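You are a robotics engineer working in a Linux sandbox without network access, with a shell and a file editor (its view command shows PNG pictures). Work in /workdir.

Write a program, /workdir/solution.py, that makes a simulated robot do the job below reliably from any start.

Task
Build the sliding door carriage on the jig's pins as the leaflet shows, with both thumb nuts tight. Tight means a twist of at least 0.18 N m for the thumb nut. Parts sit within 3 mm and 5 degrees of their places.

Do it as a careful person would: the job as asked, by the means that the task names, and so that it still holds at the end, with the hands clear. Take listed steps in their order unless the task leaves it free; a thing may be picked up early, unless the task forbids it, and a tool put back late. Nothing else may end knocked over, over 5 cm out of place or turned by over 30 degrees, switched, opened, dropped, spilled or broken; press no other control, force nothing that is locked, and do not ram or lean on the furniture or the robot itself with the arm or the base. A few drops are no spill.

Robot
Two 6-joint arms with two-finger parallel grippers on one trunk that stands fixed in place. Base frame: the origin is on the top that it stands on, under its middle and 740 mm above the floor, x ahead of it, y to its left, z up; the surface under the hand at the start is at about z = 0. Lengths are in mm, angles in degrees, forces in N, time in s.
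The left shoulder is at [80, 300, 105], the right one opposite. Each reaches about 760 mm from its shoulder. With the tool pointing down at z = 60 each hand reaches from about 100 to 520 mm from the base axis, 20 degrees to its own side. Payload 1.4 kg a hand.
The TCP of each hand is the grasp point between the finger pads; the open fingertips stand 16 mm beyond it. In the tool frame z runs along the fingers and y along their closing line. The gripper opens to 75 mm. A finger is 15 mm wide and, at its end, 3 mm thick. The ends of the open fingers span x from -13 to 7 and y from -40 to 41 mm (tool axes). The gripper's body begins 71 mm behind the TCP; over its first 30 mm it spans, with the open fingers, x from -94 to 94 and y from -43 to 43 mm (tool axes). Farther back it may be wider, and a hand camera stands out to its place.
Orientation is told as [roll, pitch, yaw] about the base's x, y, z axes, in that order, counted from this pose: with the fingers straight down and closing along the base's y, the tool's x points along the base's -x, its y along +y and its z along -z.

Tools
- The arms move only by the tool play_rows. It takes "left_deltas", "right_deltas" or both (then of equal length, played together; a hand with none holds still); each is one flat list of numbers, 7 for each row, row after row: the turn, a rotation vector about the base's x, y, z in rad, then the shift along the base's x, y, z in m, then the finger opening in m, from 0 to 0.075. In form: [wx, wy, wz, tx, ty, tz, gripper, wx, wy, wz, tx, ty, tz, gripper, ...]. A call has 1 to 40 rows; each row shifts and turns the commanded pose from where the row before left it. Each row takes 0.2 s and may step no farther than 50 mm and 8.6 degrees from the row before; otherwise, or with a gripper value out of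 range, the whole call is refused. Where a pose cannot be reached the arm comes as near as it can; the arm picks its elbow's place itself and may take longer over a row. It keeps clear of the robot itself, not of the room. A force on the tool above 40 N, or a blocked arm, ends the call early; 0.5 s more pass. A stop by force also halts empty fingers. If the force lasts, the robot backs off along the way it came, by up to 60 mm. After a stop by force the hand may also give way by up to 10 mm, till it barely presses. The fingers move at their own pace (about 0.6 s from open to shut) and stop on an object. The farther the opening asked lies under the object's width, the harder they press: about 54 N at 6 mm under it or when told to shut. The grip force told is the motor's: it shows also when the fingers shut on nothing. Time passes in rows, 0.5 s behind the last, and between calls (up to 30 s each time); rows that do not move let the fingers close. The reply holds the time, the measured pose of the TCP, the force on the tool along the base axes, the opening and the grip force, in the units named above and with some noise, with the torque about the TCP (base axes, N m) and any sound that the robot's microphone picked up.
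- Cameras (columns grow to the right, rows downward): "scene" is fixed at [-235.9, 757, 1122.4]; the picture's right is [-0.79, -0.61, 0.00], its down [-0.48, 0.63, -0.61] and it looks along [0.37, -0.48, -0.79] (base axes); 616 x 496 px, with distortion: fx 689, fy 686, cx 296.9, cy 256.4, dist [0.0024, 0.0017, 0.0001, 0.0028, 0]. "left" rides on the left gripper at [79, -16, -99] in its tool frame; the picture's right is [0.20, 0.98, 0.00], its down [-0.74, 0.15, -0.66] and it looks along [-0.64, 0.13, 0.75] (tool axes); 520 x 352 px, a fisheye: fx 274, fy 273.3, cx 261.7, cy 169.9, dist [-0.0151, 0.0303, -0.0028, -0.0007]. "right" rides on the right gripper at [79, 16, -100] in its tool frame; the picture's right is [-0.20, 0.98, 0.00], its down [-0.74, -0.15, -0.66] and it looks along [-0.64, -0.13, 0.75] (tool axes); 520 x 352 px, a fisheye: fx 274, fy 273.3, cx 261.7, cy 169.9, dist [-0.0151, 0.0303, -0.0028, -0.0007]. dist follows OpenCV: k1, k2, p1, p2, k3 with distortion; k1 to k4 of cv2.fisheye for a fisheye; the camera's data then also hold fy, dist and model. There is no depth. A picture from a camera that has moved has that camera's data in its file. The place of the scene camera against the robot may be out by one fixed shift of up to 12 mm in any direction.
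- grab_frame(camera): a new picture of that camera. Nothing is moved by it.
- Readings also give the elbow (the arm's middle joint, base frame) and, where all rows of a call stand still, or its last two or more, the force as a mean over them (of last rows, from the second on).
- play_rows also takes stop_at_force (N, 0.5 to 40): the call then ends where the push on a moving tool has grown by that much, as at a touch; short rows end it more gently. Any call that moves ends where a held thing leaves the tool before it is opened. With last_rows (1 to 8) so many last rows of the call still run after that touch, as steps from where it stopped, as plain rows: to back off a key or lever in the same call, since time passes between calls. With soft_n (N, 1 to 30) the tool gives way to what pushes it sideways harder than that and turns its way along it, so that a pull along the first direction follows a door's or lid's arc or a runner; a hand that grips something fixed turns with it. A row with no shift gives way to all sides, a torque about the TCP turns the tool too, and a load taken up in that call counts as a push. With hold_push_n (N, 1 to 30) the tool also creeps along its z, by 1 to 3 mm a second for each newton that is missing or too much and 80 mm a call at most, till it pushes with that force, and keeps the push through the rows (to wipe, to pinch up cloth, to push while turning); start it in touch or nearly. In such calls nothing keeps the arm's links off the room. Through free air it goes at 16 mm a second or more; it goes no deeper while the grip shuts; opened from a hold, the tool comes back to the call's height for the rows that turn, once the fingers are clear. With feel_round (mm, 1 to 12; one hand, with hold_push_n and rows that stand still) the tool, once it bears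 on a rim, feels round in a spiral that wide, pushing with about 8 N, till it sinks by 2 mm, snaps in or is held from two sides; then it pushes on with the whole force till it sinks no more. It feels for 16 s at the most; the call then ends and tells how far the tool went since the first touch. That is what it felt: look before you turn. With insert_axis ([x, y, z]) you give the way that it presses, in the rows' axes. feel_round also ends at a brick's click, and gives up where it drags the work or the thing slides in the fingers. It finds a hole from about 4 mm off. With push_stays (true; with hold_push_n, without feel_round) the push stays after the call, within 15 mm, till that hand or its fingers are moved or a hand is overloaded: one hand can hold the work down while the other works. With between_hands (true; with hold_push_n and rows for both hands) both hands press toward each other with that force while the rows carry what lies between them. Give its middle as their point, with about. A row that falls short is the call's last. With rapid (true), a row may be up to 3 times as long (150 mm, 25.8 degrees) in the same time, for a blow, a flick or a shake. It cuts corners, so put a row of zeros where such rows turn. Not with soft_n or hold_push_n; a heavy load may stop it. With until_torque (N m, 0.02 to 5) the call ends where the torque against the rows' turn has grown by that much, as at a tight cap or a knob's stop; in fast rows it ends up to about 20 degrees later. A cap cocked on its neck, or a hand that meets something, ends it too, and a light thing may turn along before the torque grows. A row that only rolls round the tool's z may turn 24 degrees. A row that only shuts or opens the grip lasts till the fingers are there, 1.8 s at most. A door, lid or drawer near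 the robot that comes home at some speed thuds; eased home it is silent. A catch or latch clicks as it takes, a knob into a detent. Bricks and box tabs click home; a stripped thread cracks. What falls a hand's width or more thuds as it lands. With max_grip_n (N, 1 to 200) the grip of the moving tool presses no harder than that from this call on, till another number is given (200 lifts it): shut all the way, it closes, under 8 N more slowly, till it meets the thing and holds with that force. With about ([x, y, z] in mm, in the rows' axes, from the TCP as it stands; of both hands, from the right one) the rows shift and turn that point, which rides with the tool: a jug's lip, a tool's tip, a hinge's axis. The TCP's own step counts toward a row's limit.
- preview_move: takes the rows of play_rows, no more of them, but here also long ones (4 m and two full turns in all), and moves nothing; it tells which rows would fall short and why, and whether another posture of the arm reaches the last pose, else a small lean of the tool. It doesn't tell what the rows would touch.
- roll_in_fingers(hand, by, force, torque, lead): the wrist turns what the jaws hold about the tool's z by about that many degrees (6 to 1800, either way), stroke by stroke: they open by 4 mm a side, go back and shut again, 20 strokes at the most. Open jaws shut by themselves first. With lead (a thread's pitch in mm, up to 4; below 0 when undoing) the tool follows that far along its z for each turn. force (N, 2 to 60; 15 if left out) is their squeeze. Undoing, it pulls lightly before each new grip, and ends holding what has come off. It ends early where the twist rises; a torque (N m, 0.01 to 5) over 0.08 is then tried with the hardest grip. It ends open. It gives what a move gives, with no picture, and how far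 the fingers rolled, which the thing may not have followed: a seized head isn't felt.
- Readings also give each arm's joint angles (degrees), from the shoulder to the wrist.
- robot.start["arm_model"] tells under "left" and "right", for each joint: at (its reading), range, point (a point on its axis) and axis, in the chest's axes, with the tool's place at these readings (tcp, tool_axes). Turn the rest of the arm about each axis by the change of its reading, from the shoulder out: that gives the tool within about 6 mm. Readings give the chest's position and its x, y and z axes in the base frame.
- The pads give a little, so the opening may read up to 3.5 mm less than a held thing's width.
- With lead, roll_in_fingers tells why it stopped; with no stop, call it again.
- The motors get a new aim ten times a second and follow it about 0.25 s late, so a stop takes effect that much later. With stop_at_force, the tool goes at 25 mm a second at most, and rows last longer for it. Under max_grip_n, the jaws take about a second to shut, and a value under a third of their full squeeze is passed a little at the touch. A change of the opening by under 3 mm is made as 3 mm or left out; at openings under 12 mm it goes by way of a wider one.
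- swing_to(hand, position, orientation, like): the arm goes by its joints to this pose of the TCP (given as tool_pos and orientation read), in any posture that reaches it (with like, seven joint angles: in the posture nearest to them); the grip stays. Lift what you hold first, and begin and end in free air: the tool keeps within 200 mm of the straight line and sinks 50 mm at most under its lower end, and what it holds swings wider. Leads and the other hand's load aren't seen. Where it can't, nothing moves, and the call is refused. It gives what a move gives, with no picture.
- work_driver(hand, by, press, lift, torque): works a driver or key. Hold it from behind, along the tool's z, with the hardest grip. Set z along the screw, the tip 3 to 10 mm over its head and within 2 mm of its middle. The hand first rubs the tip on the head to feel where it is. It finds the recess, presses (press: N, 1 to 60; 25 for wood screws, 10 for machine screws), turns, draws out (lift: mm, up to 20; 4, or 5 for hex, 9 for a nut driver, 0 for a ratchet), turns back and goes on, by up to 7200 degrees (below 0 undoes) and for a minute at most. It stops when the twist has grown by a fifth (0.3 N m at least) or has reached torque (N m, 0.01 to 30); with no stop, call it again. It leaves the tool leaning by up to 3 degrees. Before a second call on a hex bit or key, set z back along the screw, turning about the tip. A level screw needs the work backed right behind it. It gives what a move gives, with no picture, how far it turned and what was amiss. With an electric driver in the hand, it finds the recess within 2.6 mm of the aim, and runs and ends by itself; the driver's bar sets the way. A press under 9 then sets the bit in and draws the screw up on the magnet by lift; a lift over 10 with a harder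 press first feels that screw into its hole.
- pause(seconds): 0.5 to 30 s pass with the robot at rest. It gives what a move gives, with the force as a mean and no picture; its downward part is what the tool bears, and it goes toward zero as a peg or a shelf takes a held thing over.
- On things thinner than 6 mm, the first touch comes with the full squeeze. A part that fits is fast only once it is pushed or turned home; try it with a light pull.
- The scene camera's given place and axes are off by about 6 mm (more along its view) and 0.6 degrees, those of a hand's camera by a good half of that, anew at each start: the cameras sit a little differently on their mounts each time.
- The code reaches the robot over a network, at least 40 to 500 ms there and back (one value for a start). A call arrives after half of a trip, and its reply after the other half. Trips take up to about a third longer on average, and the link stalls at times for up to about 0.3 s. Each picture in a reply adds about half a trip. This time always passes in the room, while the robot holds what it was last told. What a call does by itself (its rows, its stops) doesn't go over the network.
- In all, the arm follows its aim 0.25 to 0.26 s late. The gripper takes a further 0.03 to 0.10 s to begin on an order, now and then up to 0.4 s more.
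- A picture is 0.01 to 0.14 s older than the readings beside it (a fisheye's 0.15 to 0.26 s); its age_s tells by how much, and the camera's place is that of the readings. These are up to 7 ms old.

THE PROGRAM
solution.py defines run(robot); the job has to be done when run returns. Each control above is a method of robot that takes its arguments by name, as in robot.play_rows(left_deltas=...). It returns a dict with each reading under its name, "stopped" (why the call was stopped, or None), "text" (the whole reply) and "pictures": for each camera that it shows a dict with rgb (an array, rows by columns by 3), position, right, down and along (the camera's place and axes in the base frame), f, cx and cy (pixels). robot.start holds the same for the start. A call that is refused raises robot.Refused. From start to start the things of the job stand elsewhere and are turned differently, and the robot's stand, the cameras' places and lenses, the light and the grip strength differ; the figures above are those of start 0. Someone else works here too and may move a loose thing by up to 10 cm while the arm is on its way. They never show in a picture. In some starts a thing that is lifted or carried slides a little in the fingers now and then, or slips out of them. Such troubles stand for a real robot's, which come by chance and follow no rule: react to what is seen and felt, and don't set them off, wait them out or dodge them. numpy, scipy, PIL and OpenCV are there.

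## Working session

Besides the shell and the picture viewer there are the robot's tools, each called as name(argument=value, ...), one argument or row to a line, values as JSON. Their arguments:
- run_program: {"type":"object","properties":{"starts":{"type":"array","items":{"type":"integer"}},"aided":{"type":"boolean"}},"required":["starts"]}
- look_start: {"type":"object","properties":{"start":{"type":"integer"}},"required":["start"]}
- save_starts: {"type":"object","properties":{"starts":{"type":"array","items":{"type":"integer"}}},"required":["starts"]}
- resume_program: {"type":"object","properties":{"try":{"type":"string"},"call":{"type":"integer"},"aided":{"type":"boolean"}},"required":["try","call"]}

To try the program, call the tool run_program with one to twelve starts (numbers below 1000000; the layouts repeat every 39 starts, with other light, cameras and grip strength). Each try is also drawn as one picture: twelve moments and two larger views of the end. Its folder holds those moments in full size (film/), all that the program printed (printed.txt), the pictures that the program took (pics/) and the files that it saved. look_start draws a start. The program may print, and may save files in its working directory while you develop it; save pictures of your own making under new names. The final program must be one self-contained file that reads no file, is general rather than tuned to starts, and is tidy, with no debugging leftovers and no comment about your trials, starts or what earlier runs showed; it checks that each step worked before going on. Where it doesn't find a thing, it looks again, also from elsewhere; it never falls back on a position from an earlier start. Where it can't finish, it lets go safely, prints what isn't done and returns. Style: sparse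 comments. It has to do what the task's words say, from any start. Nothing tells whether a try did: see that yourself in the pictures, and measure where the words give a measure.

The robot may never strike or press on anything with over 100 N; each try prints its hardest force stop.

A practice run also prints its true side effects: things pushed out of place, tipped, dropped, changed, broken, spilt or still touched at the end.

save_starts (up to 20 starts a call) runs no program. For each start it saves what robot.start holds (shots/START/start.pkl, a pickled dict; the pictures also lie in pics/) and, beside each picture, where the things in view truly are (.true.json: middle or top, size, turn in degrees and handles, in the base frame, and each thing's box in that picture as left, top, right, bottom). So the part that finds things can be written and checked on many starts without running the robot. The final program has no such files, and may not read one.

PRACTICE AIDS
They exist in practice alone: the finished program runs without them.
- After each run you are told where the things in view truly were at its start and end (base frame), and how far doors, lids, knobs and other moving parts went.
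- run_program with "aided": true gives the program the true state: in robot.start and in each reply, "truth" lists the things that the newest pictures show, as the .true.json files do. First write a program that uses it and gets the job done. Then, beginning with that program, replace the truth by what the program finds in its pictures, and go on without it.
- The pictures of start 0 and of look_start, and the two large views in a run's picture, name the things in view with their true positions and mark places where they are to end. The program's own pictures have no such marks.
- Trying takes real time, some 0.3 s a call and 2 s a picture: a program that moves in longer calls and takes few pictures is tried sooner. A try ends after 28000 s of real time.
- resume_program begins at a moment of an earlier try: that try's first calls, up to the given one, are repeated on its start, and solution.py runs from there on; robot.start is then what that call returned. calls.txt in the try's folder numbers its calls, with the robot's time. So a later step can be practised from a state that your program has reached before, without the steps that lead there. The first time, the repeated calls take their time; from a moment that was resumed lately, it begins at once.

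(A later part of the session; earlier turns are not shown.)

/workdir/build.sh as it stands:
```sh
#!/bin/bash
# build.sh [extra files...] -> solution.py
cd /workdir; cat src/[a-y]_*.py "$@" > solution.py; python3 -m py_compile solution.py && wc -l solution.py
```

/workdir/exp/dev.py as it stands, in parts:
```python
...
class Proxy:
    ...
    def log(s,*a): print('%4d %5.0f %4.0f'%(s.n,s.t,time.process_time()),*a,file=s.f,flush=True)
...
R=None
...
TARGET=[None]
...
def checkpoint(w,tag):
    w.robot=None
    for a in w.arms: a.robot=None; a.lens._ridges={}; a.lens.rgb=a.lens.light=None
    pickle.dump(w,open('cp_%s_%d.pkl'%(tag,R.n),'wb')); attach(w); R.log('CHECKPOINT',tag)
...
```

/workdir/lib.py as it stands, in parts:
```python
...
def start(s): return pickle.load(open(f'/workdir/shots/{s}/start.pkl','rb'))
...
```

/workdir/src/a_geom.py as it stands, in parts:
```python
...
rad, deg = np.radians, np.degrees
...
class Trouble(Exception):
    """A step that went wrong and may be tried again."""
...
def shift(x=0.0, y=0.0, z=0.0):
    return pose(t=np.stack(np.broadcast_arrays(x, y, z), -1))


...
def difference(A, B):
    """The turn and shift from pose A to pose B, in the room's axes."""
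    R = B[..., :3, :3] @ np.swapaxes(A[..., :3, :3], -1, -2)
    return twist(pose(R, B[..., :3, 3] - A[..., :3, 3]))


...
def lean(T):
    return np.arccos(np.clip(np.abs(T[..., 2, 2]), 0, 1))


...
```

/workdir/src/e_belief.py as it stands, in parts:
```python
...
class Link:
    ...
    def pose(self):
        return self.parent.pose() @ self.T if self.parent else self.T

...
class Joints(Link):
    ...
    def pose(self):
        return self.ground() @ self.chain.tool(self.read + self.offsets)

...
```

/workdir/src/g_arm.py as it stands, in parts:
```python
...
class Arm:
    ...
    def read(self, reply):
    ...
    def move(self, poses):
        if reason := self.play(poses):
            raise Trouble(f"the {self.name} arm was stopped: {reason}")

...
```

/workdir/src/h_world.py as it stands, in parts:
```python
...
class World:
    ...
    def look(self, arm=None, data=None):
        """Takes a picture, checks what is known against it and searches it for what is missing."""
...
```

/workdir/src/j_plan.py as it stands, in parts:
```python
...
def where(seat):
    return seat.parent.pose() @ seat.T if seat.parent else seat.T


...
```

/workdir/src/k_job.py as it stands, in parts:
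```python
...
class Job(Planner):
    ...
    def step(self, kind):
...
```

```bash
cd /workdir; cat src/h_world.py src/i_motion.py
```

```text
# ---------------------------------------------------------------- what stands where

TABLE = (-300, 850), (-800, 800)
LEANING = turn(EX, rad(60))
# How many there are of each kind, and the rating from which a fit is believed.
PARTS = {"jig": (1, 1.35), "frame": (1, 1.55), "bar": (1, 1.62), "block": (1, 1.55), "wiper": (1, 1.25),
         "buffer": (1, 1.4), "wheel": (2, 1.55), "nut": (2, 1.25), "bush": (2, 1.0)}
ORDER = [*PARTS, "rests", "leaflet"]


def lying(kind, across):
    """How little is known of a thing on the table; the long ones may lie on their rests."""
    if kind in ("frame", "bar"):
        return spread(4, across, across, 4)
    return spread(0.1, 0 if kind in ROUND else across * (0.5 if kind == "jig" else 2), across, 0.1)


class Plan:
    """A picture redrawn as seen from straight above."""

    CELL, HEIGHT, PAD = 2.5, 14.0, 70

    def __init__(self, picture, world):
        self.picture, self.eye = picture, picture.camera.pose()[:3, 3]
        xs, ys = (np.arange(lo, hi, self.CELL) for lo, hi in TABLE)
        plane = grid(ys, xs, [self.HEIGHT]).reshape(len(ys), len(xs), 3)[..., [1, 0, 2]]
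        uv, seen = world.visible(picture, plane[::2, ::2])
        seen = np.kron(seen, np.ones((2, 2), bool))
        x, y, w, h = cv2.boundingRect(seen.astype(np.uint8))
        crop = np.s_[y:y + max(h, 1), x:x + max(w, 1)]
        self.plane, self.seen = plane[crop], seen[crop]
        self.uv = picture.project(apply(inv(picture.camera.pose()), self.plane))
        self.lines = ridges(picture.resample(picture.rgb, self.uv), 1.2) * self.seen

    def colour(self, name):
        return np.where(self.seen, self.picture.resample(self.picture.colour(name), self.uv), np.float32(0.15))

    def scan(self, kind, count):
        """The likeliest places of a kind of thing, by colour and outline."""
        shape = SHAPES[kind]
        key = next(iter(shape.patches))
        height = np.median(shape.patches[key][:, 2])
        colours = {name: self.colour(name) for name in shape.patches}
        stride = 1 + int(shape.radius / 28)
        strength = cv2.blur(colours[key], (2 * stride + 1,) * 2)[::stride, ::stride]
        cells = np.argsort(-strength, None)[:min(4000, (strength > 0.25).sum())]
        i, j = np.multiply(np.unravel_index(cells, strength.shape), stride)
        width = self.seen.shape[1] + 2 * self.PAD
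        cells = ((i + self.PAD) * width + j + self.PAD)[:, None]
        colours = {name: np.pad(c, self.PAD, constant_values=0.15).ravel() for name, c in colours.items()}
        table = np.pad(self.colour("table"), self.PAD, constant_values=0.15).ravel()
        lines = np.pad(self.lines, [(0, 0)] + [(self.PAD,) * 2] * 2).reshape(8, -1)
        rim = shape.edges[(np.abs(shape.edges[:, 0, 2] - height) < 3) & (shape.edges[:, 1, 2] == 0)]
        rim = rim[::1 + len(rim) // 120]
        around = grid(*[span(-shape.radius - 25, shape.radius + 25, 4)] * 2, [2.0])
        around = around[np.abs(shape.distance(around) - 11) < 6]

        def under(T, P, most=60):
            return cells + np.round(apply(T, P[::1 + len(P) // most]) / self.CELL).astype(int) @ (1, width, 0)

        def rate(T):
            layers = direction(apply(T, np.cross(EZ, rim[:, 1])))
            return (sum(colours[name][under(T, P)].mean(1) * (1 if name == key else 0.25)
                        for name, P in shape.patches.items()) - colours[key][under(T, around)].mean(1)
                    + lines[layers, under(T, rim[:, 0], 999)].mean(1) * (2 if kind == "jig" else 0.7))

        yaws = [0.0] if kind in ROUND else span(0, 2 * np.pi, min(0.3, 10 / shape.radius))[1:]
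        scores = np.array([rate(T) for T in turn(EZ, yaws)])
        best = scores.max(0)
        places = self.eye + (self.plane[i, j] - self.eye) * (self.eye[2] - height) / (self.eye[2] - self.HEIGHT)
        for _ in range(count):
            if best.max(initial=0) < 0.2:
                return
            k = best.argmax()
            T = turn(EZ, yaws[scores[:, k].argmax()])
            if table[under(T, around)[k]].mean() > 0.25:
                yield shift(*places[k, :2]) @ T
            best[norm(places - places[k], axis=1) < max(25, shape.radius / 2)] = 0


class World:
    def __init__(self, robot):
        self.robot, self.belief = robot, Belief()
        self.arms = [Arm(robot, self.belief, name) for name in ("left", "right")]
        scene = Picture(robot.start["pictures"]["scene"])
        self.scene = Link(self.belief, None, scene.T, spread(0.5, 0.5, 7, 9))
        self.things, self.seen = [], {}
        self.cells = grid(*(span(lo, hi, 35) for lo, hi in TABLE), [10.0])
        self.unseen = self.likely()

    def likely(self):
        """For each place on the table, how likely a part lies there."""
        out = np.min([arm.bearing(self.cells)[1] for arm in self.arms], 0)
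        return ramp(out, 50, 120) * ramp(out, 780, 450) * (0.1 + 0.9 * ramp(self.cells[:, 0], 0, 150))

    def loose(self, kind=None):
        return [t for t in self.things if kind in (None, t.kind) and t.parent is None and t.kind != "jig"]

    def every(self, kind):
        return [t for t in self.things if t.kind == kind]

    def add(self, kind, T, variances, parent=None):
        self.things.append(Thing(self.belief, kind, T, variances, parent))
        return self.things[-1]

    def prepare(self, data, arm=None):
        """Makes a picture ready for use: the robot is masked out of it."""
        picture = Picture(data)
        if arm:
            hide_fingers(picture, arm.camera.T, arm.width)
        picture.camera, picture.plan = arm.camera if arm else self.scene, None
        bulk = [POLE] + [a.spheres(a.joints.read)[:-len(HAND) - 5 if a is arm else None] for a in self.arms]
        ring = turn(EZ, span(0, 2 * np.pi, 0.6))[:, :3, 0]
        view = inv(picture.camera.pose())
        for *centre, radius in np.vstack(bulk):
            c = apply(view, centre)
            if c[2] > -0.3 * norm(c) and norm(c) > 1.3 * radius:
                across = unit(np.cross(c, EX + 0.1 * EY))
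                picture.cover(c + radius * ring[:, :2] @ [across, np.cross(unit(c), across)], 3)
        for a in self.arms:
            if a is not arm:
                for P in fingers(np.vstack(FINGER_HULLS), a.width):
                    X = apply(view @ a.pose(), P)
                    if X[:, 2].min() > 0:
                        picture.cover(X, 4)
        return picture

    def visible(self, picture, P):
        """The pixels of points in the room, and whether they are plain to see."""
        eye = picture.camera.pose()
        X = apply(inv(eye), P)
        uv = picture.project(X)
        seen = picture.clear(uv) & (norm(X, axis=-1) < (2.6 if picture.fisheye else 3) * picture.f[0])
        for leaflet in self.every("leaflet"):
            view = inv(leaflet.pose())
            seen[seen] = ~leaflet.shape.hides(apply(view, P[seen]), apply(view, eye[:3, 3]))
        return uv, seen

    def sight(self, picture, shape, T, skip=None):
        """A fitter for a shape at about T, which knows what stands in front of it."""
        view, c, others = inv(picture.camera.pose()), apply(T, shape.centre), []
        for other in self.things:
            To = view @ other.pose()
            co = apply(To, other.shape.centre)
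            if other is not skip and norm(co - c * np.clip(co @ c / (c @ c), 0, 1)) < (
                    shape.radius + other.shape.radius):
                others.append((other.shape, To))
        return Sight(picture, shape, others)

    def observe(self, picture, thing):
        """Fits one thing to the picture and learns from it. Gives None if it is not in view."""
        for last in (False, True):
            T, J, S = self.belief.relate(picture.camera, thing)
            S = S + Sight.FLOOR * (400 if thing.kind == "leaflet" else 1)
            sight = self.sight(picture, thing.shape, T, thing)
            if sight.size(T) < 7 or sight.share(T) < 0.2:
                return None
            fit, information, support = sight.fit(T, S)
            change = twist(inv(T) @ fit)
            if support < 0.4 or change @ np.linalg.solve(S, change) > 30 or sight.colouring(fit, fit) < 0.15:
                thing.doubts += sight.size(T) > 10 and sight.share(T) > 0.6
                return 0.0
            if last or norm(change[:3]) < 0.015 and norm(change[3:]) < 3:
                self.belief.update(J, S, change, information)
                thing.doubts = 0
                return support
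            self.belief.update(J, S, change)

    def look(self, arm=None, data=None):
        """Takes a picture, checks what is known against it and searches it for what is missing."""
        camera = arm.name if arm else "scene"
        picture = self.prepare(data or self.robot.grab_frame(camera=camera)["pictures"][camera], arm)
        self.seen = {}
        for thing in sorted(self.things, key=lambda t: ORDER.index(t.kind)):
            self.seen[thing] = self.observe(picture, thing)
            if self.seen[thing] == 0 and thing.kind == "jig":
                picture.camera.parent.loosen(spread(1, 1, 3, 3)) if arm else None
                self.seen[thing] = self.observe(picture, thing)
        for thing in self.loose():
            twin = any(t is not thing and norm(difference(t.pose(), thing.pose())[3:]) < 15
                       for t in self.every(thing.kind))
            if thing.doubts > 1 or twin:
                self.forget(thing)
        self.discover(picture)
        self.unseen *= 1 - 0.8 * self.visible(picture, self.cells)[1] * self.sharpness(picture, picture.camera.pose())
        return picture

    def sharpness(self, picture, eye):
        """How well a camera there would make out a small part at each place on the table."""
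        return ramp(picture.f[0] / norm(self.cells - eye[..., None, :3, 3], axis=-1), 0.4, 0.75)

    def forget(self, thing):
        self.things.remove(thing)
        near = norm(self.cells - thing.pose()[:3, 3], axis=1)
        self.unseen = np.maximum(self.unseen, 6 * np.exp(-(near / 110) ** 2))

    def missing(self, kind):
        return PARTS[kind][0] - len(self.every(kind))

    def discover(self, picture):
        if not self.every("leaflet"):
            self.find_leaflet(picture)
        for kind in [k for k in PARTS if self.missing(k)]:
            picture.plan = picture.plan or Plan(picture, self)
            view = inv(picture.camera.pose())
            fits = [self.either_way(picture, kind, view @ place)
                    for place in picture.plan.scan(kind, self.missing(kind) + 2) if self.vacant(kind, place)]
            for rating, T in sorted(fits, key=lambda f: -f[0])[:self.missing(kind)]:
                if rating > PARTS[kind][1]:
                    self.plant(kind, picture, T)

    def vacant(self, kind, place):
        """Whether no known thing accounts for what shows at this place."""
        return all(t.shape.distance(apply(inv(t.pose()) @ place, SHAPES[kind].centre))
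                   > (15 if t.kind == kind else -2) for t in self.things if t.kind != "rests")

    def either_way(self, picture, kind, T, skip=None):
        """Rating and pose of the better fit of a thing at about T, as it is or turned round."""
        shape, fits = SHAPES[kind], []
        middle = shift(*next(iter(shape.patches.values())).mean(0)[:2])
        for T in T @ middle @ turn(EZ, [0] if kind in ROUND + ("bar",) else [0, np.pi]) @ inv(middle):
            sight = self.sight(picture, shape, T, skip)
            T, _, support = sight.fit(T, np.diag(lying(kind, 4)) + Sight.FLOOR)
            whole = ramp(sight.share(T), 0.1, 0.5 if kind == "jig" else 0.75)
            fits.append(((support + sight.colouring(T, T)) * (0.5 + 0.5 * whole), T))
        return max(fits, key=lambda f: f[0])

    def find_leaflet(self, picture):
        """Tries every place on the table for a printed sheet that leans back."""
        shape, view = SHAPES["leaflet"], inv(picture.camera.pose())
        x, y, yaw = grid(span(50, 800, 25), span(-600, 600, 25), span(0, 2 * np.pi, 0.17)[1:]).T
        feet = flat(x, y, yaw)
        feet = feet[inv(view @ feet @ LEANING)[:, 2, 3] > 100]
        busy = cv2.blur(picture.ridges(1.2).max(0), (15, 15))
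        paper = picture.colour("paper")
        printed = cv2.blur(paper, (7, 7)) * ramp(cv2.dilate(busy, np.ones((9, 9))), 0.05, 0.2)
        sheet = apply(LEANING, grid(span(-195, 195, 56), span(12, 290, 56), [0]))
        beside = apply(LEANING, np.vstack([grid([-245, 245], span(20, 290, 55), [0]),
                                           grid(span(-190, 190, 64), [330], [0])]))
        before = grid(span(-190, 190, 48), [-25], [0])

        def mean_at(image, P, unseen):
            return picture.lookup(image, picture.project(apply(view @ feet, P)), unseen).mean(1)

        score = (mean_at(printed, sheet, 0.2) - 0.6 * mean_at(printed, beside, 0.2)
                 + 0.3 * mean_at(picture.colour("table"), before, 0.5))
        sight, A = Sight(picture, shape), adjoint(inv(LEANING))
        for _ in range(40):
            foot = feet[score.argmax()]
            T, _, support = sight.fit(view @ foot @ LEANING, A @ np.diag(spread(0.5, 6, 22, 5)) @ A.T)
            if support > 0.78 and sight.colouring(T, T) > 0.2 and len(sight.edges(T)) > 60:
                self.plant("leaflet", picture, T)
                return True
            score[norm(twist(inv(foot) @ feet) * [0, 0, 150, 1, 1, 0], axis=1) < 50] = -1
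        return False

    def plant(self, kind, picture, T):
        """Enters a thing that the picture shows at T."""
        T = picture.camera.pose() @ T
        if kind == "leaflet":
            T = T @ inv(LEANING)
            foot = Link(self.belief, None, flat(*T[:2, 3], heading(T)), spread(0.1, 3, 25, 1))
            thing = self.add(kind, LEANING, spread(0.3, 0.1, 0.1, 1), foot)
        else:
            eye = picture.camera.pose()[:3, 3]
            c = apply(T, SHAPES[kind].centre)
            p = T[:3, 3] + (c - eye) * T[2, 3] / (eye[2] - c[2])
            thing = self.add(kind, flat(*p[:2], heading(T)), lying(kind, 12))
        self.seen[thing] = self.observe(picture, thing)
        if kind == "jig":
            self.add("rests", np.eye(4), spread(0, 2, 6, 0), thing)


# ---------------------------------------------------------------- getting about

CRUISE = 80.0
TUCKED = [(200, 145, 0, 0), (170, 145, 0, 90), (170, 145, 0, -90), (280, 260, 45, 0)]
VANTAGES = [(170, 145, 0, 0), (190, 145, 0, 70), (190, 145, 0, -70), (340, 160, 15, 0), (450, 150, 30, 0)]


def apart(A, B):
    """For each set of balls in A, the least gap to the balls B."""
    gaps = cdist(A[..., :3].reshape(-1, 3), B[:, :3]) - B[:, 3]
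    return (gaps.min(1).reshape(A.shape[:-1]) - A[..., 3]).min(-1)


class Motion(World):
    def __init__(self, robot):
        super().__init__(robot)
        self.parked = set()

    def other(self, arm):
        return self.arms[arm is self.arms[0]]

    def gap(self, B, skip=None):
        """For each set of balls, the least gap to the things, up to 30 mm."""
        gaps = np.full(B.shape[:-1], 30.0)
        for thing in self.things:
            if thing is not skip:
                P, skin = apply(inv(thing.pose()), B[..., :3]), thing.shape.skin
                out = np.maximum(skin.min(0) - P, P - skin.max(0))
                near = np.maximum(np.maximum(out[..., 0], out[..., 1]), out[..., 2]) < B[..., 3] + 30
                gaps[near] = np.minimum(gaps[near], thing.shape.distance(P[near]) - B[..., 3][near])
        return gaps.min(-1)

    def self_gap(self, arm, q, other=True):
        """The least gap to the pole, the arm's own root and, if asked, the other arm."""
        spheres, hand = arm.spheres(q), arm.hand(q)
        moving = np.concatenate([spheres[:, 3:-len(HAND)], hand], 1)
        own = [apart(h, s[:10]) for h, s in zip(hand, spheres)]
        gaps = np.minimum(own, apart(moving, POLE) - 10)
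        if other:
            o = self.other(arm)
            gaps = np.minimum(gaps, apart(moving, np.vstack([o.spheres(o.joints.read), o.hand(o.joints.read)])) - 25)
        return gaps

    def ladder(self, arm, T, top=CRUISE):
        """Postures from T straight up to a height, leaning outward where the reach needs it."""
        axis = unit(np.cross(T[:3, 3] - arm.chain.base, EZ))
        rungs, tilts = [arm.solve(T)], rad(span(0, 45, 3))
        while (missing := top - lowest(arm.hand(rungs[-1]))) > 0.5 and len(rungs) < 12:
            T = shift(z=min(missing, 15)) @ T
            q = arm.solve(pose(rot(np.outer(tilts, axis)) @ T[:3, :3], T[:3, 3]))
            first = (arm.room(q) > 1.5).argmax()
            rungs.append(q[first])
            tilts = tilts[first:]
        return np.array(rungs)

    def is_clear(self, arm, postures):
        """Whether the way through these postures is no tighter than is safe, or than its ends."""
        path = densify(postures, 0.04)
        hand = arm.hand(path)
        own = self.self_gap(arm, path)
        things = self.gap(np.concatenate([arm.spheres(path)[:, 3:], hand], 1), arm.held)
        for gaps, safe in ((things, 18), (own, 12), (lowest(hand), CRUISE - 12), (arm.room(path), 1)):
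            ends = np.minimum(gaps[0] + np.arange(len(path)) / 2, gaps[-1] + np.arange(len(path))[::-1] / 2)
            if (gaps < np.minimum(safe, ends - 3)).any():
                return False
        return things[-1] > 3 and own[-1] > 0 and (own.min() > 55 or arm.allows(path))

    def route(self, arm, down):
        """A clear way from where the arm is to the top of a ladder and down it, or None."""
        near = norm(difference(arm.pose(), arm.place(down[-1]))[3:5]) < 40
        if near and self.is_clear(arm, np.array([arm.joints.read, down[-1]])):
            return down[-1:]
        up = self.ladder(arm, arm.pose())
        swings = [arm.bearing(arm.place(q)[:3, 3])[0] for q in (up[-1], down[0])]
        detours = [[]]
        for tuck in TUCKED:
            a, b = (arm.posture(swing, *tuck) for swing in swings)
            detours += [[a], [b], [a, b]]
        for via in detours:
            if self.is_clear(arm, np.array([up[-1], *via, down[0]])):
                return np.vstack([up[1:], *via, down])

    def travel(self, arm, T, opening=None):
        """Takes the tool to T by way of the cruising height."""
        self.park(self.other(arm))
        self.parked.discard(arm)
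        way = self.route(arm, self.ladder(arm, T)[::-1])
        if way is None:
            raise Trouble(f"no clear way for the {arm.name} arm")
        if opening is not None:
            arm.opening = opening
        arm.glide(way, 0.7 if arm.held else 1.0)

    def rise(self, arm, top=CRUISE):
        rungs = self.ladder(arm, arm.pose(), top)[1:]
        if len(rungs):
            arm.glide(rungs, 0.4)

    def park(self, arm):
        """Draws an arm in and swings it out of the other's way."""
        if arm not in self.parked:
            ways = (self.route(arm, arm.posture(arm.side * rad(swing), *tuck)[None])
                    for swing in (70, 40, 10, -20) for tuck in TUCKED[:2])
            way = next((w for w in ways if w is not None), None)
            if way is not None:
                arm.glide(way)
            self.parked.add(arm)

    def survey(self):
        """Finds the leaflet and the jig, learns the arms' errors from the jig and looks for the parts."""
        self.look(data=self.robot.start["pictures"]["scene"])
        for arm in self.arms:
            arm.opening = 0.0
            arm.glide([arm.posture(arm.bearing(arm.pose()[:3, 3])[0], *TUCKED[0])])
        for arm in [None, *self.arms]:
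            if not self.every("leaflet"):
                self.look(arm)
        for arm in self.arms:
            self.park(arm)
        self.look()
        if not self.search(["jig"], 20):
            raise Trouble("the jig is not to be seen")
        for arm in sorted(self.arms, key=lambda a: a in self.parked):
            self.calibrate(arm)
        self.search(PARTS, 14)

    def calibrate(self, arm):
        for back, up, tilt, yaw in ((70, 140, 12, 0), (20, 115, 15, 50), (20, 115, 15, -50)):
            swing, out = arm.bearing(self.every("jig")[0].pose()[:3, 3])
            q = arm.posture(swing, min(out, 500) - back, up, tilt + 10 * ramp(out, 420, 480), yaw)
            with suppress(Trouble):
                self.travel(arm, arm.place(q))
                self.look(arm)

    def search(self, kinds, most):
        """Looks where the table has been seen least, until all of these kinds are found."""
        views = [(arm, arm.posture(swing, *vantage)) for arm in self.arms
                 for swing in rad(span(-140, 140, 20)) for vantage in VANTAGES]
        views = [(arm, q) for arm, q in views if arm.room(q) > 2]
        sharp = []
        for arm, q in views:
            eye = arm.place(q) @ arm.camera.T
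            sharp.append(self.sharpness(arm.lens, eye) * arm.lens.clear(arm.lens.project(apply(inv(eye), self.cells))))
        sharp = np.array(sharp)
        while most and any(map(self.missing, kinds)):
            effort = [1 + np.abs(q - arm.joints.read).max() / 4 + 0.5 * (arm in self.parked) for arm, q in views]
            gain = sharp @ self.unseen / effort
            if gain.max() == 0:
                break
            arm, q = views[best := gain.argmax()]
            with suppress(Trouble):
                if self.gap(arm.spheres(q)) > 25 and self.self_gap(arm, q[None], False) > 10:
                    self.travel(arm, arm.place(q), 0.0)
                    self.look(arm)
                    self.unseen *= 1 - 0.3 * sharp[best]
                    most -= 1
                    if most % 5 == 0:
                        self.look()
            sharp[best] = 0
        return not any(map(self.missing, kinds))
```

```bash
cd /workdir; cat src/j_plan.py src/k_job.py exp/dev.py
```

```text
# ---------------------------------------------------------------- choosing grasps

# Closing direction (0 is along y), middle, width, fingertip height and dislike, in the part's frame.
GRIPS = {
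    "frame": [(0, 0, 0, 52, 2, 0)],
    "bush": [(0, 0, 0, 14, 5, 0)],
    "wheel": [(0, 0, 0, 44, 2, 0)],
    "block": [(90, 0, 0, 26, 7, 0), (0, 0, -9, 54, 3, 0.3)],
    "wiper": [(0, 0.5, 0, 34, 7, 0), (0, 4, 0, 34, 8, 0.2), (90, -6.5, 0, 31, 6, 0.5)],
    "buffer": [(0, 1.5, 0, 34, 6, 0), (90, 8.5, 0, 35, 4, 0.5)],
    "bar": [(0, 0, 0, 7.6, 7, 0), (90, 0, 0, 36, 7, 0.5)],
    "nut": [(0, 0, 0, 28, 3, 0)],
}
TILTS = rad([-24, -12, 0, 8, 16, 23, 29, 35, 40, 45])
FINGER_GAPS = np.array([[8.0], [5], [3], [2]])
# How high above its seat a part first meets its peg, and where it is free of all around it.
HEIGHTS = {"frame": (14, 24), "bush": (36, 43), "wheel": (16, 40), "block": (12, 25), "wiper": (12, 25),
           "buffer": (12, 25), "bar": (17, 25), "nut": (12, 20)}


def symmetries(kind):
    return turn(EZ, span(0, 2 * np.pi, 0.27 if kind in ROUND else np.pi if kind == "bar" else 7)[1:])


def grasps(kind):
    """Tool poses in the part's frame, with their widths and costs."""
    flips = [0] if kind in ROUND + ("bar",) else [0, 180]
    rows = [(flat(x, y, rad(angle + flip), tip + 6 * abs(np.sin(tilt))) @ turn(EY, -tilt) @ DOWN @ shift(1, 0, -16),
             width, dislike + (tilt / 0.5) ** 2 * (8 if kind == "nut" else 1 + (tilt < 0)))
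            for angle, x, y, width, tip, dislike in GRIPS[kind] for flip in flips for tilt in TILTS]
    return [np.array(column) for column in zip(*rows)]


Choice = namedtuple("Choice", "cost arm thing grasp width opening seat")
Seat = namedtuple("Seat", "parent T")


def where(seat):
    return seat.parent.pose() @ seat.T if seat.parent else seat.T


class Planner(Motion):
    def rate(self, arm, T, widths, rise, skip=None):
        """The cost of having the tool at each pose around a part, and the best opening there."""
        cost, opening = arm.strain(T, rise), np.zeros(T.shape[:-2])
        ok = np.isfinite(cost)
        if ok.any():
            T, q = T[ok], arm.solve(T[ok])
            trials = np.minimum(np.broadcast_to(widths, ok.shape)[ok] + 2 * FINGER_GAPS, 75)
            gaps = np.minimum([self.gap(finger_balls(shift(z=3) @ T, o), skip) for o in trials], FINGER_GAPS)
            opening[ok] = trials[gaps.argmax(0), np.arange(len(T))]
            spheres = arm.spheres(q)[:, 3:]
            bulk = np.min([self.gap(spheres, skip), lowest(spheres), self.self_gap(arm, q, False)], 0)
            free = (self.gap(finger_balls(T, opening[ok]), skip) > 0.7) & (gaps.max(0) > 1) & (bulk > 3)
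            cost[ok] += np.where(free, 2 * ramp(gaps.max(0), 5, 1) ** 2 + 1.5 * ramp(bulk, 20, 3) ** 2, np.inf)
        return cost, opening

    def choices(self, kind, seats):
        """Ways to take a loose part to one of the seats, or to a better place on the table; best first."""
        (G, widths, costs), turns = grasps(kind), symmetries(kind)
        turned, picks, choices = turns[:, None] @ G, [], []
        for arm in self.arms:
            for thing in self.loose(kind):
                cost, opening = self.rate(arm, thing.pose() @ turned, widths, 12)
                cost += 0.15 * norm(arm.solve(thing.pose() @ turned) - arm.joints.read, axis=-1) ** 0.5
                for failed in thing.failures:
                    cost += 1.5 * (norm(twist(inv(failed) @ turned) * [50, 50, 50, 1, 1, 1], axis=-1) < 15)
                picks.append((arm, thing, cost + costs, opening))
        placing = {arm: np.array([self.rate(arm, where(seat) @ turned, widths, HEIGHTS[kind][1])[0].min(0)
                                  for seat in seats]) for arm in self.arms}

        def offer(targets, costs_there):
            for arm, thing, cost, opening in picks:
                there = costs_there[arm]
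                for g in np.flatnonzero(np.isfinite(cost.min(0) + there.min(0))):
                    s, k = cost[:, g].argmin(), there[:, g].argmin()
                    choices.append(Choice(cost[s, g] + there[k, g], arm, thing, turned[s, g],
                                          widths[g], opening[s, g], targets[k]))

        offer(seats, placing)
        if min([c.cost for c in choices], default=np.inf) > 2 and len(spots := self.spots(kind)):
            reach = {arm: arm.strain(spots[:, None, None] @ turned, 30).min(1) for arm in self.arms}
            onward = np.min([(reach[arm] + costs + placing[arm].min(0)).min(1) for arm in self.arms], 0)
            offer([Seat(None, T) for T in spots], {arm: reach[arm] + onward[:, None] + 1 for arm in self.arms})
        return sorted(choices, key=lambda c: c.cost)

    def spots(self, kind):
        """Free places on the table where a part can be set down to be gripped anew."""
        yaws = [0.0] if kind in ROUND else span(0, np.pi * (1 if kind == "bar" else 2), 0.53)[1:]
        T = flat(*grid(span(150, 430, 28), span(-420, 420, 28), yaws).T)
        out = np.min([arm.bearing(T[:, :3, 3])[1] for arm in self.arms], 0)
        T = T[(out > 230) & (out < 450)]
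        B = balls(apply(T, thin(SHAPES[kind].skin, 40)), 8)
        gaps = np.minimum(self.gap(B), apart(B, POLE) - 60)
        T = T[gaps >= min(30, max(gaps.max() - 8, 8))]
        return T[np.argsort(np.abs(T[:, 1, 3]) * rng.random(len(T)))[:60 if kind in ROUND else 240]]


# ---------------------------------------------------------------- the job

# The leaflet's steps: the frame's place on the jig, then the other parts' places on the frame.
STEPS = {
    "frame": [(0, -11.2, 18)],
    "bush": [(s * STUD, 0, 8) for s in BOTH],
    "wheel": [(s * STUD, 0, 11) for s in BOTH],
    "block": [(0, 0, 8)],
    "wiper": [(-TAB, 0, 8)],
    "buffer": [(TAB, 0, 8)],
    "bar": [(0, 0, 27)],
    "nut": [(s * STUD, 0, 32) for s in BOTH],
}


def in_grip(T, pivot, twist_, slide, aside):
    """Covariance of a part at T in the tool: it is held square to the pads but may move along them."""
    closing = np.outer(T[1, :3], T[1, :3])
    along = np.eye(3) - closing
    return np.block([[rad(pivot) ** 2 * closing + rad(twist_) ** 2 * along, np.zeros((3, 3))],
                     [np.zeros((3, 3)), aside ** 2 * closing + slide ** 2 * along]])


class Job(Planner):
    def build(self):
        self.survey()
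        for kind in STEPS:
            self.step(kind)
        for arm in self.arms:
            self.park(arm)

    def open_seats(self, kind):
        parent = self.every("jig" if kind == "frame" else "frame")[0]
        return [Seat(parent, shift(*p)) for p in STEPS[kind]
                if not any(t.parent is parent and norm(t.T[:3, 3] - p) < 20 for t in self.every(kind))]

    def step(self, kind):
        for _ in range(10):
            if not (seats := self.open_seats(kind)):
                return
            try:
                self.put(self.take(kind, seats))
            except Trouble as trouble:
                print(f"{kind}: {trouble}")
                raise
        raise Trouble(f"the {kind} is not fitted")

    def take(self, kind, seats):
        """Picks up a part for one of the seats, after two looks at it from close by."""
        last = None
        for _ in range(8):
            if not self.loose(kind):
                self.search([kind], 20)
            choice = next(iter(self.choices(kind, seats)), None)
            if not choice:
                raise Trouble("it is not found within reach")
            arm, thing = choice.arm, choice.thing
            T = thing.pose() @ choice.grasp
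            close = last == (arm, thing) and norm(difference(arm.pose(), T)[3:5]) < 25
            top = apply(thing.pose(), thing.shape.skin)[:, 2].max()
            self.travel(arm, arm.place(self.ladder(arm, T, top + 8 if close else max(top + 20, 55))[-1]),
                        choice.opening)
            before = thing.pose()
            picture = self.look(arm)
            last = (arm, thing) if self.confirm(picture, thing) else None
            if last and close and norm(twist(inv(before) @ thing.pose()) * [0, 0, 30, 1, 1, 1]) < 4:
                self.seize(choice)
                return choice
        raise Trouble("it does not come into plain view")

    def confirm(self, picture, thing):
        """Whether the picture shows the part where and as it is thought to lie."""
        if thing in self.things:
            T = inv(picture.camera.pose()) @ thing.pose()
            if not self.seen[thing]:
                self.forget(thing)
            elif thing.kind in ROUND or (inv(T) @ self.either_way(picture, thing.kind, T, thing)[1])[0, 0] > 0:
                return True
            else:
                self.forget(thing)
            self.discover(picture)
        return False

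    def seize(self, choice):
        arm, thing = choice.arm, choice.thing
        T = thing.pose() @ choice.grasp
        arm.descend(T, 0.8)
        arm.grip(max(choice.width - 8, 0))
        if not -5 < arm.width - choice.width < 2:
            raise Trouble("the grip missed")
        held = nudge(twist(inv(arm.pose()) @ T) * [0, 1, 0, 1, 0, 1]) @ inv(choice.grasp)
        thing.reset(arm.tool, held, in_grip(held, 1.5, 0.7, 0.6, 0.3))
        arm.held = thing
        self.rise(arm)
        self.check_load(arm)

    def check_load(self, arm):
        """Looks at the held part and at what lies around it."""
        thing = arm.held
        thing.loosen(in_grip(thing.T, 0.4, 0.1, 0.1, 0.02))
        picture = self.look(arm)
        if not self.seen[thing]:
            thing.loosen(in_grip(thing.T, 10, 2, 4, 0.5))
            if not self.observe(picture, thing):
                raise Trouble("it is not in the hand as it should be")

    def put(self, choice):
        arm, thing, seat = choice.arm, choice.thing, choice.seat
        meet, free = HEIGHTS[thing.kind] if seat.parent else (0, 15)
        turns = symmetries(thing.kind)
        cost, opening = self.rate(arm, where(seat) @ turns @ inv(thing.T), choice.width, free, thing)
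        best = cost.argmin()
        if np.isinf(cost[best]):
            raise Trouble("it cannot be set down as it is held")
        seat = Seat(seat.parent, seat.T @ turns[best])

        def target(height):
            return shift(z=height) @ where(seat) @ inv(thing.T)

        self.travel(arm, arm.place(self.ladder(arm, target(free), lowest(arm.hand(arm.solve(target(free)))) + 10)[-1]))
        if seat.parent:
            self.check_load(arm)
            arm.descend(target(meet + 6), 1.0)
            self.check_load(arm)
            self.insert(arm, target, meet)
        if thing.kind == "nut" and seat.parent:
            self.screw(arm, seat)
        else:
            self.press_home(arm, target)
        arm.grip(opening[best])
        arm.held = None
        thing.reset(seat.parent, seat.T, spread(1, 0 if thing.kind in ROUND else 2.5, 1.0, 0.7))
        self.rise(arm, 70)
        self.look(arm)
        if not self.seen[thing]:
            raise Trouble("it is not seen in its place")

    def insert(self, arm, target, meet):
        """Gets the held part started on its peg."""
        def height():
            return difference(target(0), arm.pose())[5]

        for attempt in range(4):
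            arm.descend(target(meet + 2), 0.35)
            if arm.held.kind == "nut":
                return
            arm.move(arm.toward(target(meet - 5), 3))
            for radius in (1.5, 2.5, 3.5):
                if height() < meet - 2.5:
                    return
                angles = span(0, 2 * np.pi, 0.8)
                arm.move([*shift(radius * np.cos(angles), radius * np.sin(angles)) @ arm.aim, arm.aim])
            if height() < meet - 2.5:
                return
            self.check_load(arm)
            arm.move(shift(z=[4, 8, 12]) @ arm.aim)
            self.check_load(arm)
        raise Trouble("it does not go onto its peg")

    def press_home(self, arm, target):
        """Lowers the held part until it bears on its seat, and eases off."""
        for _ in range(12):
            height = difference(target(0), arm.pose())[5]
            step = max(0.7 * height, 3)
            arm.move(arm.toward(shift(z=-step) @ arm.pose(), 5))
            if height - difference(target(0), arm.pose())[5] < 0.25 * step or height < -4:
                break
        arm.move([shift(z=3) @ arm.aim])

    def screw(self, arm, seat):
        raise Trouble("no screwing yet")


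def run(robot):
    job = Job(robot)
    try:
        job.build()
    except Trouble as trouble:
        print(f"Not done: {trouble}")


# ======== development wrapper
import pickle,sys,types,time,os,traceback,io
np.set_printoptions(linewidth=200,suppress=True,precision=2)
_m=types.ModuleType('sol'); sys.modules['sol']=_m
for _k,_v in list(globals().items()):
    if isinstance(_v,type) and _v.__module__==Trouble.__dict__.get('_om',Belief.__dict__.get('_om',__name__)) or _k in('Seat','Choice'): setattr(_m,_k,_v)
for _k,_v in vars(_m).items():
    if isinstance(_v,type): _v.__module__='sol'
KIND={'carriage frame':'frame','axle bush':'bush','grooved door wheel':'wheel','anti-jump block':'block','end buffer':'buffer','track wiper':'wiper','cover bar':'bar','thumb nut':'nut','leaflet':'leaflet'}
class Proxy:
    def __init__(s,r): s.r=r; s.start=r.start; s.Refused=r.Refused; s.n=0; s.t=r.start['time']; s.f=open('log.txt','w'); s.npic=0; s.truth=r.start.get('truth'); s.last=r.start
    def log(s,*a): print('%4d %5.0f %4.0f'%(s.n,s.t,time.process_time()),*a,file=s.f,flush=True)
    def __getattr__(s,k):
        f=getattr(s.r,k)
        def g(**kw):
            r=f(**kw); s.n+=1; s.t=r.get('time',s.t); s.truth=r.get('truth',s.truth); s.npic+=k=='grab_frame'
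            if 'time' in r: s.last=r
            if r['stopped'] or 'short' in r['text'] or 'out of reach' in r['text']: s.log('   STOP',k,r['stopped'],[l[:200] for l in r['text'].split('\n') if 'reach' in l or 'short' in l])
            snd=[l for l in r['text'].split('\n') if 'sound' in l or 'heard' in l]
            if snd: s.log('   SOUND',snd)
            return r
        return g
R=None
def _draw(w,p,s=1.5):
    a=p.rgb[...,::-1].copy(); a[p.hidden>0]=a[p.hidden>0]*.8+[40,0,30]
    a=cv2.resize(a.clip(0,255).astype(np.uint8),None,fx=s,fy=s,interpolation=cv2.INTER_CUBIC)
    for t in w.things:
        T=inv(p.camera.pose())@t.pose(); E=w.sight(p,t.shape,T,t).edges(T)
        for u,v in p.project(apply(T,E[:,0])): cv2.circle(a,(int(((u+.5)*s-.5)*8),int(((v+.5)*s-.5)*8)),5,(0,255,0) if w.seen.get(t) else (0,0,255),-1,cv2.LINE_AA,3)
    return cv2.rotate(a,cv2.ROTATE_180) if p.fisheye else a
def _wrap(C,name,after=None,before=None):
    f=getattr(C,name)
    def g(s,*a,**k):
        if before: before(s,*a,**k)
        r=f(s,*a,**k)
        if after: after(s,r,*a,**k)
        return r
    setattr(C,name,g)
def _look(w,p,arm=None,data=None):
    R.log('look',arm.name[0] if arm else 's',' '.join('%s:%.2f'%(t.kind[:3],v) for t,v in w.seen.items() if v is not None),'held %s'%(np.r_[deg(difference(arm.held.T0,arm.held.T)[:3]),difference(arm.held.T0,arm.held.T)[3:]]) if arm and arm.held and hasattr(arm.held,'T0') else '')
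    cv2.imwrite('L%04d.jpg'%R.n,_draw(w,p))
_wrap(World,'look',_look)
_wrap(World,'plant',lambda w,r,k,p,T:R.log('  plant',k,[t.pose()[:3,3].round() for t in w.every(k)][-1],'%.0f'%deg(heading(w.every(k)[-1].pose()))))
_wrap(World,'forget',before=lambda w,t:R.log('  forget',t.kind,t.pose()[:3,3].round(),t.doubts))
_wrap(Planner,'choices',lambda w,r,k,seats:R.log('plan',k,*(['%.2f'%r[0].cost,r[0].arm.name,r[0].thing.pose()[:3,3].round(1),'tilt %.0f w%.0f/%.0f'%(deg(lean(r[0].grasp)),r[0].width,r[0].opening),'seat' if r[0].seat.parent else 'RELAY',r[0].seat.T[:3,3].round()] if r else ['none'])))
def _t0(w,arm):
    if not hasattr(arm.held,'T0') or arm.held.T0_for is not arm.held.parent: arm.held.T0=arm.held.T.copy(); arm.held.T0_for=arm.held.parent
_wrap(Job,'check_load',before=_t0)
def _grip(a,r,o):
    R.log('  grip %.1f -> %.1f'%(o,a.width),a.force,R.last[a.name+'_grasp_force'])
    if a.held: a.held.T0_for=None
_wrap(Arm,'grip',_grip)
TARGET=[None]
def _play(a,r,poses,**k):
    if TARGET[0] and a.held: R.log('    at',difference(TARGET[0](0),a.pose())[3:],'lag',difference(a.aim,a.reading)[3:],'F',a.force,'w',a.width,len(poses))
_wrap(Arm,'play',_play)
_wrap(Job,'insert',before=lambda w,arm,t,m:(R.log('insert',arm.held.kind,m),TARGET.__setitem__(0,t)))
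_wrap(Job,'press_home',lambda *a:TARGET.__setitem__(0,None),lambda w,arm,t:(R.log('home'),TARGET.__setitem__(0,t)))
_wrap(Arm,'descend',lambda a,r,T,tol:R.log('  descended',deg(difference(T,a.pose())[:3]),difference(T,a.pose())[3:]))
_wrap(Job,'put',lambda w,r,c:R.log('PUT',c.thing.kind,c.thing.T[:3,3],'tilt %.1f yaw %.1f'%(deg(lean(c.thing.T)),deg(heading(c.thing.T)))))
def checkpoint(w,tag):
    w.robot=None
    for a in w.arms: a.robot=None; a.lens._ridges={}; a.lens.rgb=a.lens.light=None
    pickle.dump(w,open('cp_%s_%d.pkl'%(tag,R.n),'wb')); attach(w); R.log('CHECKPOINT',tag)
def attach(w):
    w.robot=R
    for a in w.arms: a.robot=R
_wrap(Job,'step',before=lambda w,k:checkpoint(w,k))
RESUME=None
_run=run
def run(robot):
    global R
    R=Proxy(robot)
    try:
        if RESUME:
            w=pickle.load(open(RESUME[0],'rb')); attach(w); R.n=int(RESUME[0].split('_')[-1][:-4]); RESUME[1](w)
        else: _run(R)
    except Exception:
        R.log(traceback.format_exc()); print(traceback.format_exc()[-600:])
    R.log('END pics',R.npic)
```

```bash
cd /workdir; tail -32 runs/009_start2/log.txt | cut -c1-220; tail -5 runs/009_start2/calls.txt | cut -c1-200; python3 - <<'E'
import pickle
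s=pickle.load(open('shots/2/start.pkl','rb'))
print(s['arm_model']['left']['range'])
print(s['text'][:1500] if 'text' in s else s.keys())
E
```

```text
 286   375   27 look l jig:0.86 bar:0.90 blo:0.86 nut:0.59 res:0.79 lea:0.97 held [-0.42 -0.64  0.26  0.07  0.2   0.69]
 288   377   27   descended [ 0.05  0.15 -0.18] [-0.64  0.39 -0.  ]
 289   377   27 look l jig:0.86 bar:0.95 blo:0.90 nut:0.54 res:0.82 lea:0.97 held [-0.45 -0.5   0.3   0.12  0.18  0.68]
 289   377   27 insert bar 17
 290   378   27     at [ 0.35 -0.15 21.38] lag [-0.54 -0.81  1.16] F [-1.4  0.5 -1.2] w 7.0 1
 291   379   27     at [ 0.37  0.25 20.07] lag [-0.15 -0.65  2.28] F [-0.1 -0.1 -0.6] w 7.0 1
 292   380   27     at [ 0.13 -0.09 18.71] lag [-0.04 -0.81  2.01] F [-0.1 -0.1 -0.6] w 7.0 1
 292   380   27   descended [ 0.23 -0.18 -0.28] [ 0.13 -0.09 -0.29]
 293   381   27     at [ 0.37  0.57 13.02] lag [ 0.36 -0.32  3.06] F [0.  0.  0.1] w 7.0 3
 293   381   27 home
 294   382   27     at [0.27 0.6  4.98] lag [ 0.27 -0.38  4.17] F [ 0.6 -0.1  3. ] w 7.0 2
 295   383   27     at [0.36 0.91 4.66] lag [ 0.44 -0.13  7.36] F [-0.5 -0.1  5.2] w 7.0 1
 296   383   27     at [-0.01 -0.07  5.03] lag [ 0.04 -1.13  4.76] F [1.  0.1 0.7] w 7.0 1
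 297   385   27   grip 23.6 -> 24.2 [ 1.  -0.4  0.5] 0.0
 299   386   28 look l jig:0.88 bar:0.91 blo:0.84 buf:0.69 whe:0.92 nut:0.55 lea:0.96 
 299   386   28 PUT bar [-0.36  0.05 26.58] tilt 0.4 yaw -0.4
 299   386   28 CHECKPOINT nut
 299   386   28 plan nut 0.20 left [458.9 378.7  -0. ] tilt 0 w28/44 seat [43.  0. 32.]
 301   392   29 look l jig:0.88 nut:0.79 lea:0.96 
 301   392   29 plan nut 0.10 left [458.9 378.7  -0.1] tilt 0 w28/44 seat [43.  0. 32.]
 303   395   30 look l jig:0.91 nut:0.79 lea:0.96 
 306   398   30   descended [ 0.09 -0.29  0.08] [0.17 0.62 0.5 ]
 307   399   30   grip 20.0 -> 26.4 [-1.6 -0.4  0.9] 46.4
 309   402   30 look l jig:0.91 nut:0.52 lea:0.95 held [ 0.01  0.23 -0.    0.14  0.03  0.17]
 311   406   30 look l jig:0.87 bar:0.79 blo:0.80 wip:0.89 buf:0.73 whe:0.78 nut:0.58 nut:0.65 res:0.88 lea:0.93 held [ 0.13  0.29 -0.    0.2   0.07  0.13]
 315   410   30   descended [ 0.33 -0.13  0.43] [-0.53  0.    0.09]
 316   410   30 look l jig:0.87 bar:0.84 blo:0.72 wip:0.92 buf:0.74 nut:0.55 nut:0.58 res:0.90 lea:0.96 held [ 0.16  0.36 -0.    0.23  0.08  0.11]
 316   410   30 insert nut 12
 317   411   30     at [ 0.71 -0.04 15.34] lag [ 0.29 -0.05  2.76] F [ 1.  -0.8 -0.2] w 26.4 1
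 318   412   30     at [-0.03 -0.08 13.16] lag [ 0.24 -0.08  1.84] F [-0.4 -0.5 -1.1] w 26.4 1
 318   412   30   descended [ 0.27 -0.26  0.39] [-0.03 -0.08 -0.84]
 318   412   30 END pics 68
314 408.9 s play_rows
315 409.7 s play_rows
316 409.7 s grab_frame
317 410.8 s play_rows
318 411.5 s play_rows
[[-148.0, 173.0], [-88.0, 118.0], [0.0, 0.0], [2.0, 175.0], [-88.0, 88.0], [2.0, 178.0], [-118.0, 118.0]]
time: 0.0
left_tool_pos: [396.8, 297.2, 126.8]
left_orientation: [0.0, 0.9, 0.1]
left_ft_force: [-0.3, -1.3, -0.5]
left_torque: [0.01, -0.01, -0.02]
left_gripper_width: 75.0
left_grasp_force: 0.1
left_joint angles: [0.4, 25.4, 0.0, 73.1, 82.4, 90.0, 0.5]
left_elbow: [193.0, 298.9, 342.9]
right_tool_pos: [396.0, -297.1, 127.9]
right_orientation: [0.4, 1.3, 0.9]
right_ft_force: [-0.4, -0.6, 0.6]
right_torque: [-0.04, 0.01, 0.0]
right_gripper_width: 75.0
right_grasp_force: 0.1
right_joint angles: [0.4, 25.7, 0.0, 72.6, 83.0, 89.7, -0.5]
right_elbow: [194.1, -298.9, 343.0]
chest position: [0.0, -0.1, 105.0]
chest axes: [[1.0, 0.0, 0.0], [0.0, 1.0, 0.0], [0.0, 0.0, 1.0]]
```

View /workdir/runs/009_start2/L0314.jpg

```text
The path /workdir/runs/009_start2/L0314.jpg does not exist. Please provide a valid path.
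```

View /workdir/runs/009_start2/L0316.jpg

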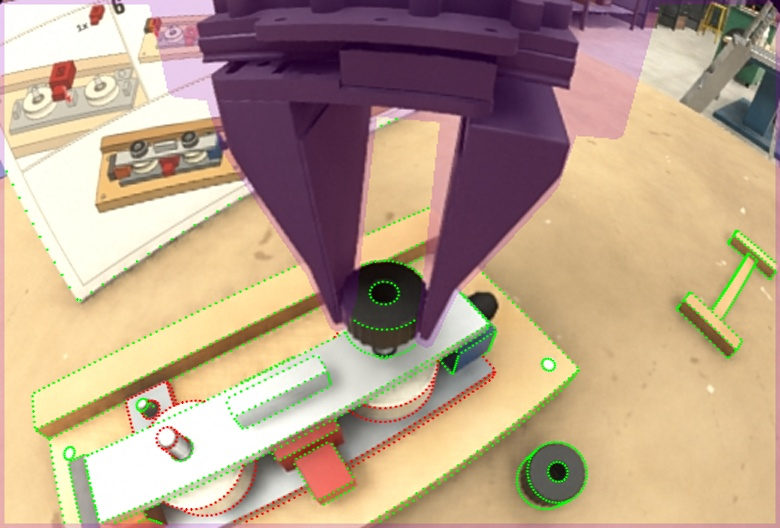

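```bash
cd /workdir; cat > exp/n1.py <<'E'

def _screw(w,arm,seat):
    checkpoint(w,'screw')
    pickle.dump(None,open('x.pkl','wb'))
    nut=arm.held
    def rep(tag):
        d=difference(where(seat),nut.pose())
        R.log(tag,'nut',d[3:],'tilt %.1f'%deg(lean(nut.pose())),'lag',difference(arm.aim,arm.reading)[3:],'%.1f'%deg(difference(arm.aim,arm.reading)[2]),'F',arm.force,'T',arm.torque,'q6 %.0f'%deg(arm.joints.read[5]),'w',arm.width)
    TARGET[0]=None
    rep('start')
    for i in range(5):
        arm.move([shift(z=-2)@arm.aim]*2); rep('down')
    w.look(arm)
    r=R.roll_in_fingers(hand=arm.name,by=720,force=15,lead=1.25,torque=0.25); arm.read(r); arm.aim=arm.reading; R.log(r['text']); rep('rolled')
    w.look(arm)
    for i in range(3):
        r=R.roll_in_fingers(hand=arm.name,by=1440,force=15,lead=1.25,torque=0.25); arm.read(r); arm.aim=arm.reading; R.log(r['text']); rep('rolled')
        w.look(arm)
    raise Trouble('end')
Job.screw=_screw
RESUME=('/workdir/runs/009_start2/cp_nut_299.pkl',lambda w:w.step('nut'))
E
./build.sh exp/dev.py exp/n1.py
```

```text
1779 solution.py
```

resume_program(
  try="009_start2",
  call=299,
)

```text
start 2: the program ran to its end; ended at 535 s after 43 calls; force stops 0; side effects: none; picture: runs/010_start2/film.png
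truly, at the start (base frame, mm): carriage frame middle [161.0, 649.0, 22.0], turned 115.0 degrees; axle bush middle [176.0, 278.0, 10.0], turned -34.0 degrees; grooved door wheel middle [574.0, 505.0, 8.0], turned -53.0 degrees; axle bush middle [437.0, 118.0, 10.0], turned -69.0 degrees; grooved door wheel middle [482.0, 248.0, 8.0], turned 83.0 degrees; anti-jump block middle [360.0, 31.0, 9.0], turned -95.0 degrees; end buffer middle [456.0, -38.0, 9.0], turned -89.0 degrees; track wiper middle [270.0, 369.0, 9.0], turned 85.0 degrees; cover bar middle [153.0, 2.0, 9.0], turned -150.0 degrees; thumb nut middle [461.0, 376.0, 8.0], turned 170.0 degrees; thumb nut middle [291.0, 190.0, 8.0], turned 0.0 degrees; leaflet middle [663.0, 187.0, 133.0], turned -78.0 degrees
truly, at the end (base frame, mm): carriage frame middle [382.0, 271.0, 40.0], turned -90.0 degrees; grooved door wheel middle [371.0, 313.0, 36.0], turned -38.0 degrees; grooved door wheel middle [369.0, 228.0, 36.0], turned 49.0 degrees; anti-jump block middle [361.0, 271.0, 35.0], turned -91.0 degrees; end buffer middle [369.0, 185.0, 35.0], turned -91.0 degrees; track wiper middle [371.0, 354.0, 35.0], turned -91.0 degrees; cover bar middle [370.0, 271.0, 54.0], turned -91.0 degrees; thumb nut middle [370.0, 228.0, 65.0], turned -126.0 degrees; thumb nut middle [291.0, 190.0, 8.0], turned 0.0 degrees; leaflet middle [663.0, 187.0, 133.0], turned -78.0 degrees
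nut: end
le "solution.py", line 1779, in <lambda>
    RESUME=('/workdir/runs/009_start2/cp_nut_299.pkl',lambda w:w.step('nut'))
                                                               ~~~~~~^^^^^^^
  File "solution.py", line 1713, in g
    r=f(s,*a,**k)
  File "solution.py", line 1539, in step
    self.put(self.take(kind, seats))
    ~~~~~~~~^^^^^^^^^^^^^^^^^^^^^^^^
  File "solution.py", line 1713, in g
    r=f(s,*a,**k)
  File "solution.py", line 1624, in put
    self.screw(arm, seat)
    ~~~~~~~~~~^^^^^^^^^^^
  File "solution.py", line 1777, in _screw
    raise Trouble('end')
sol.Trouble: end
```

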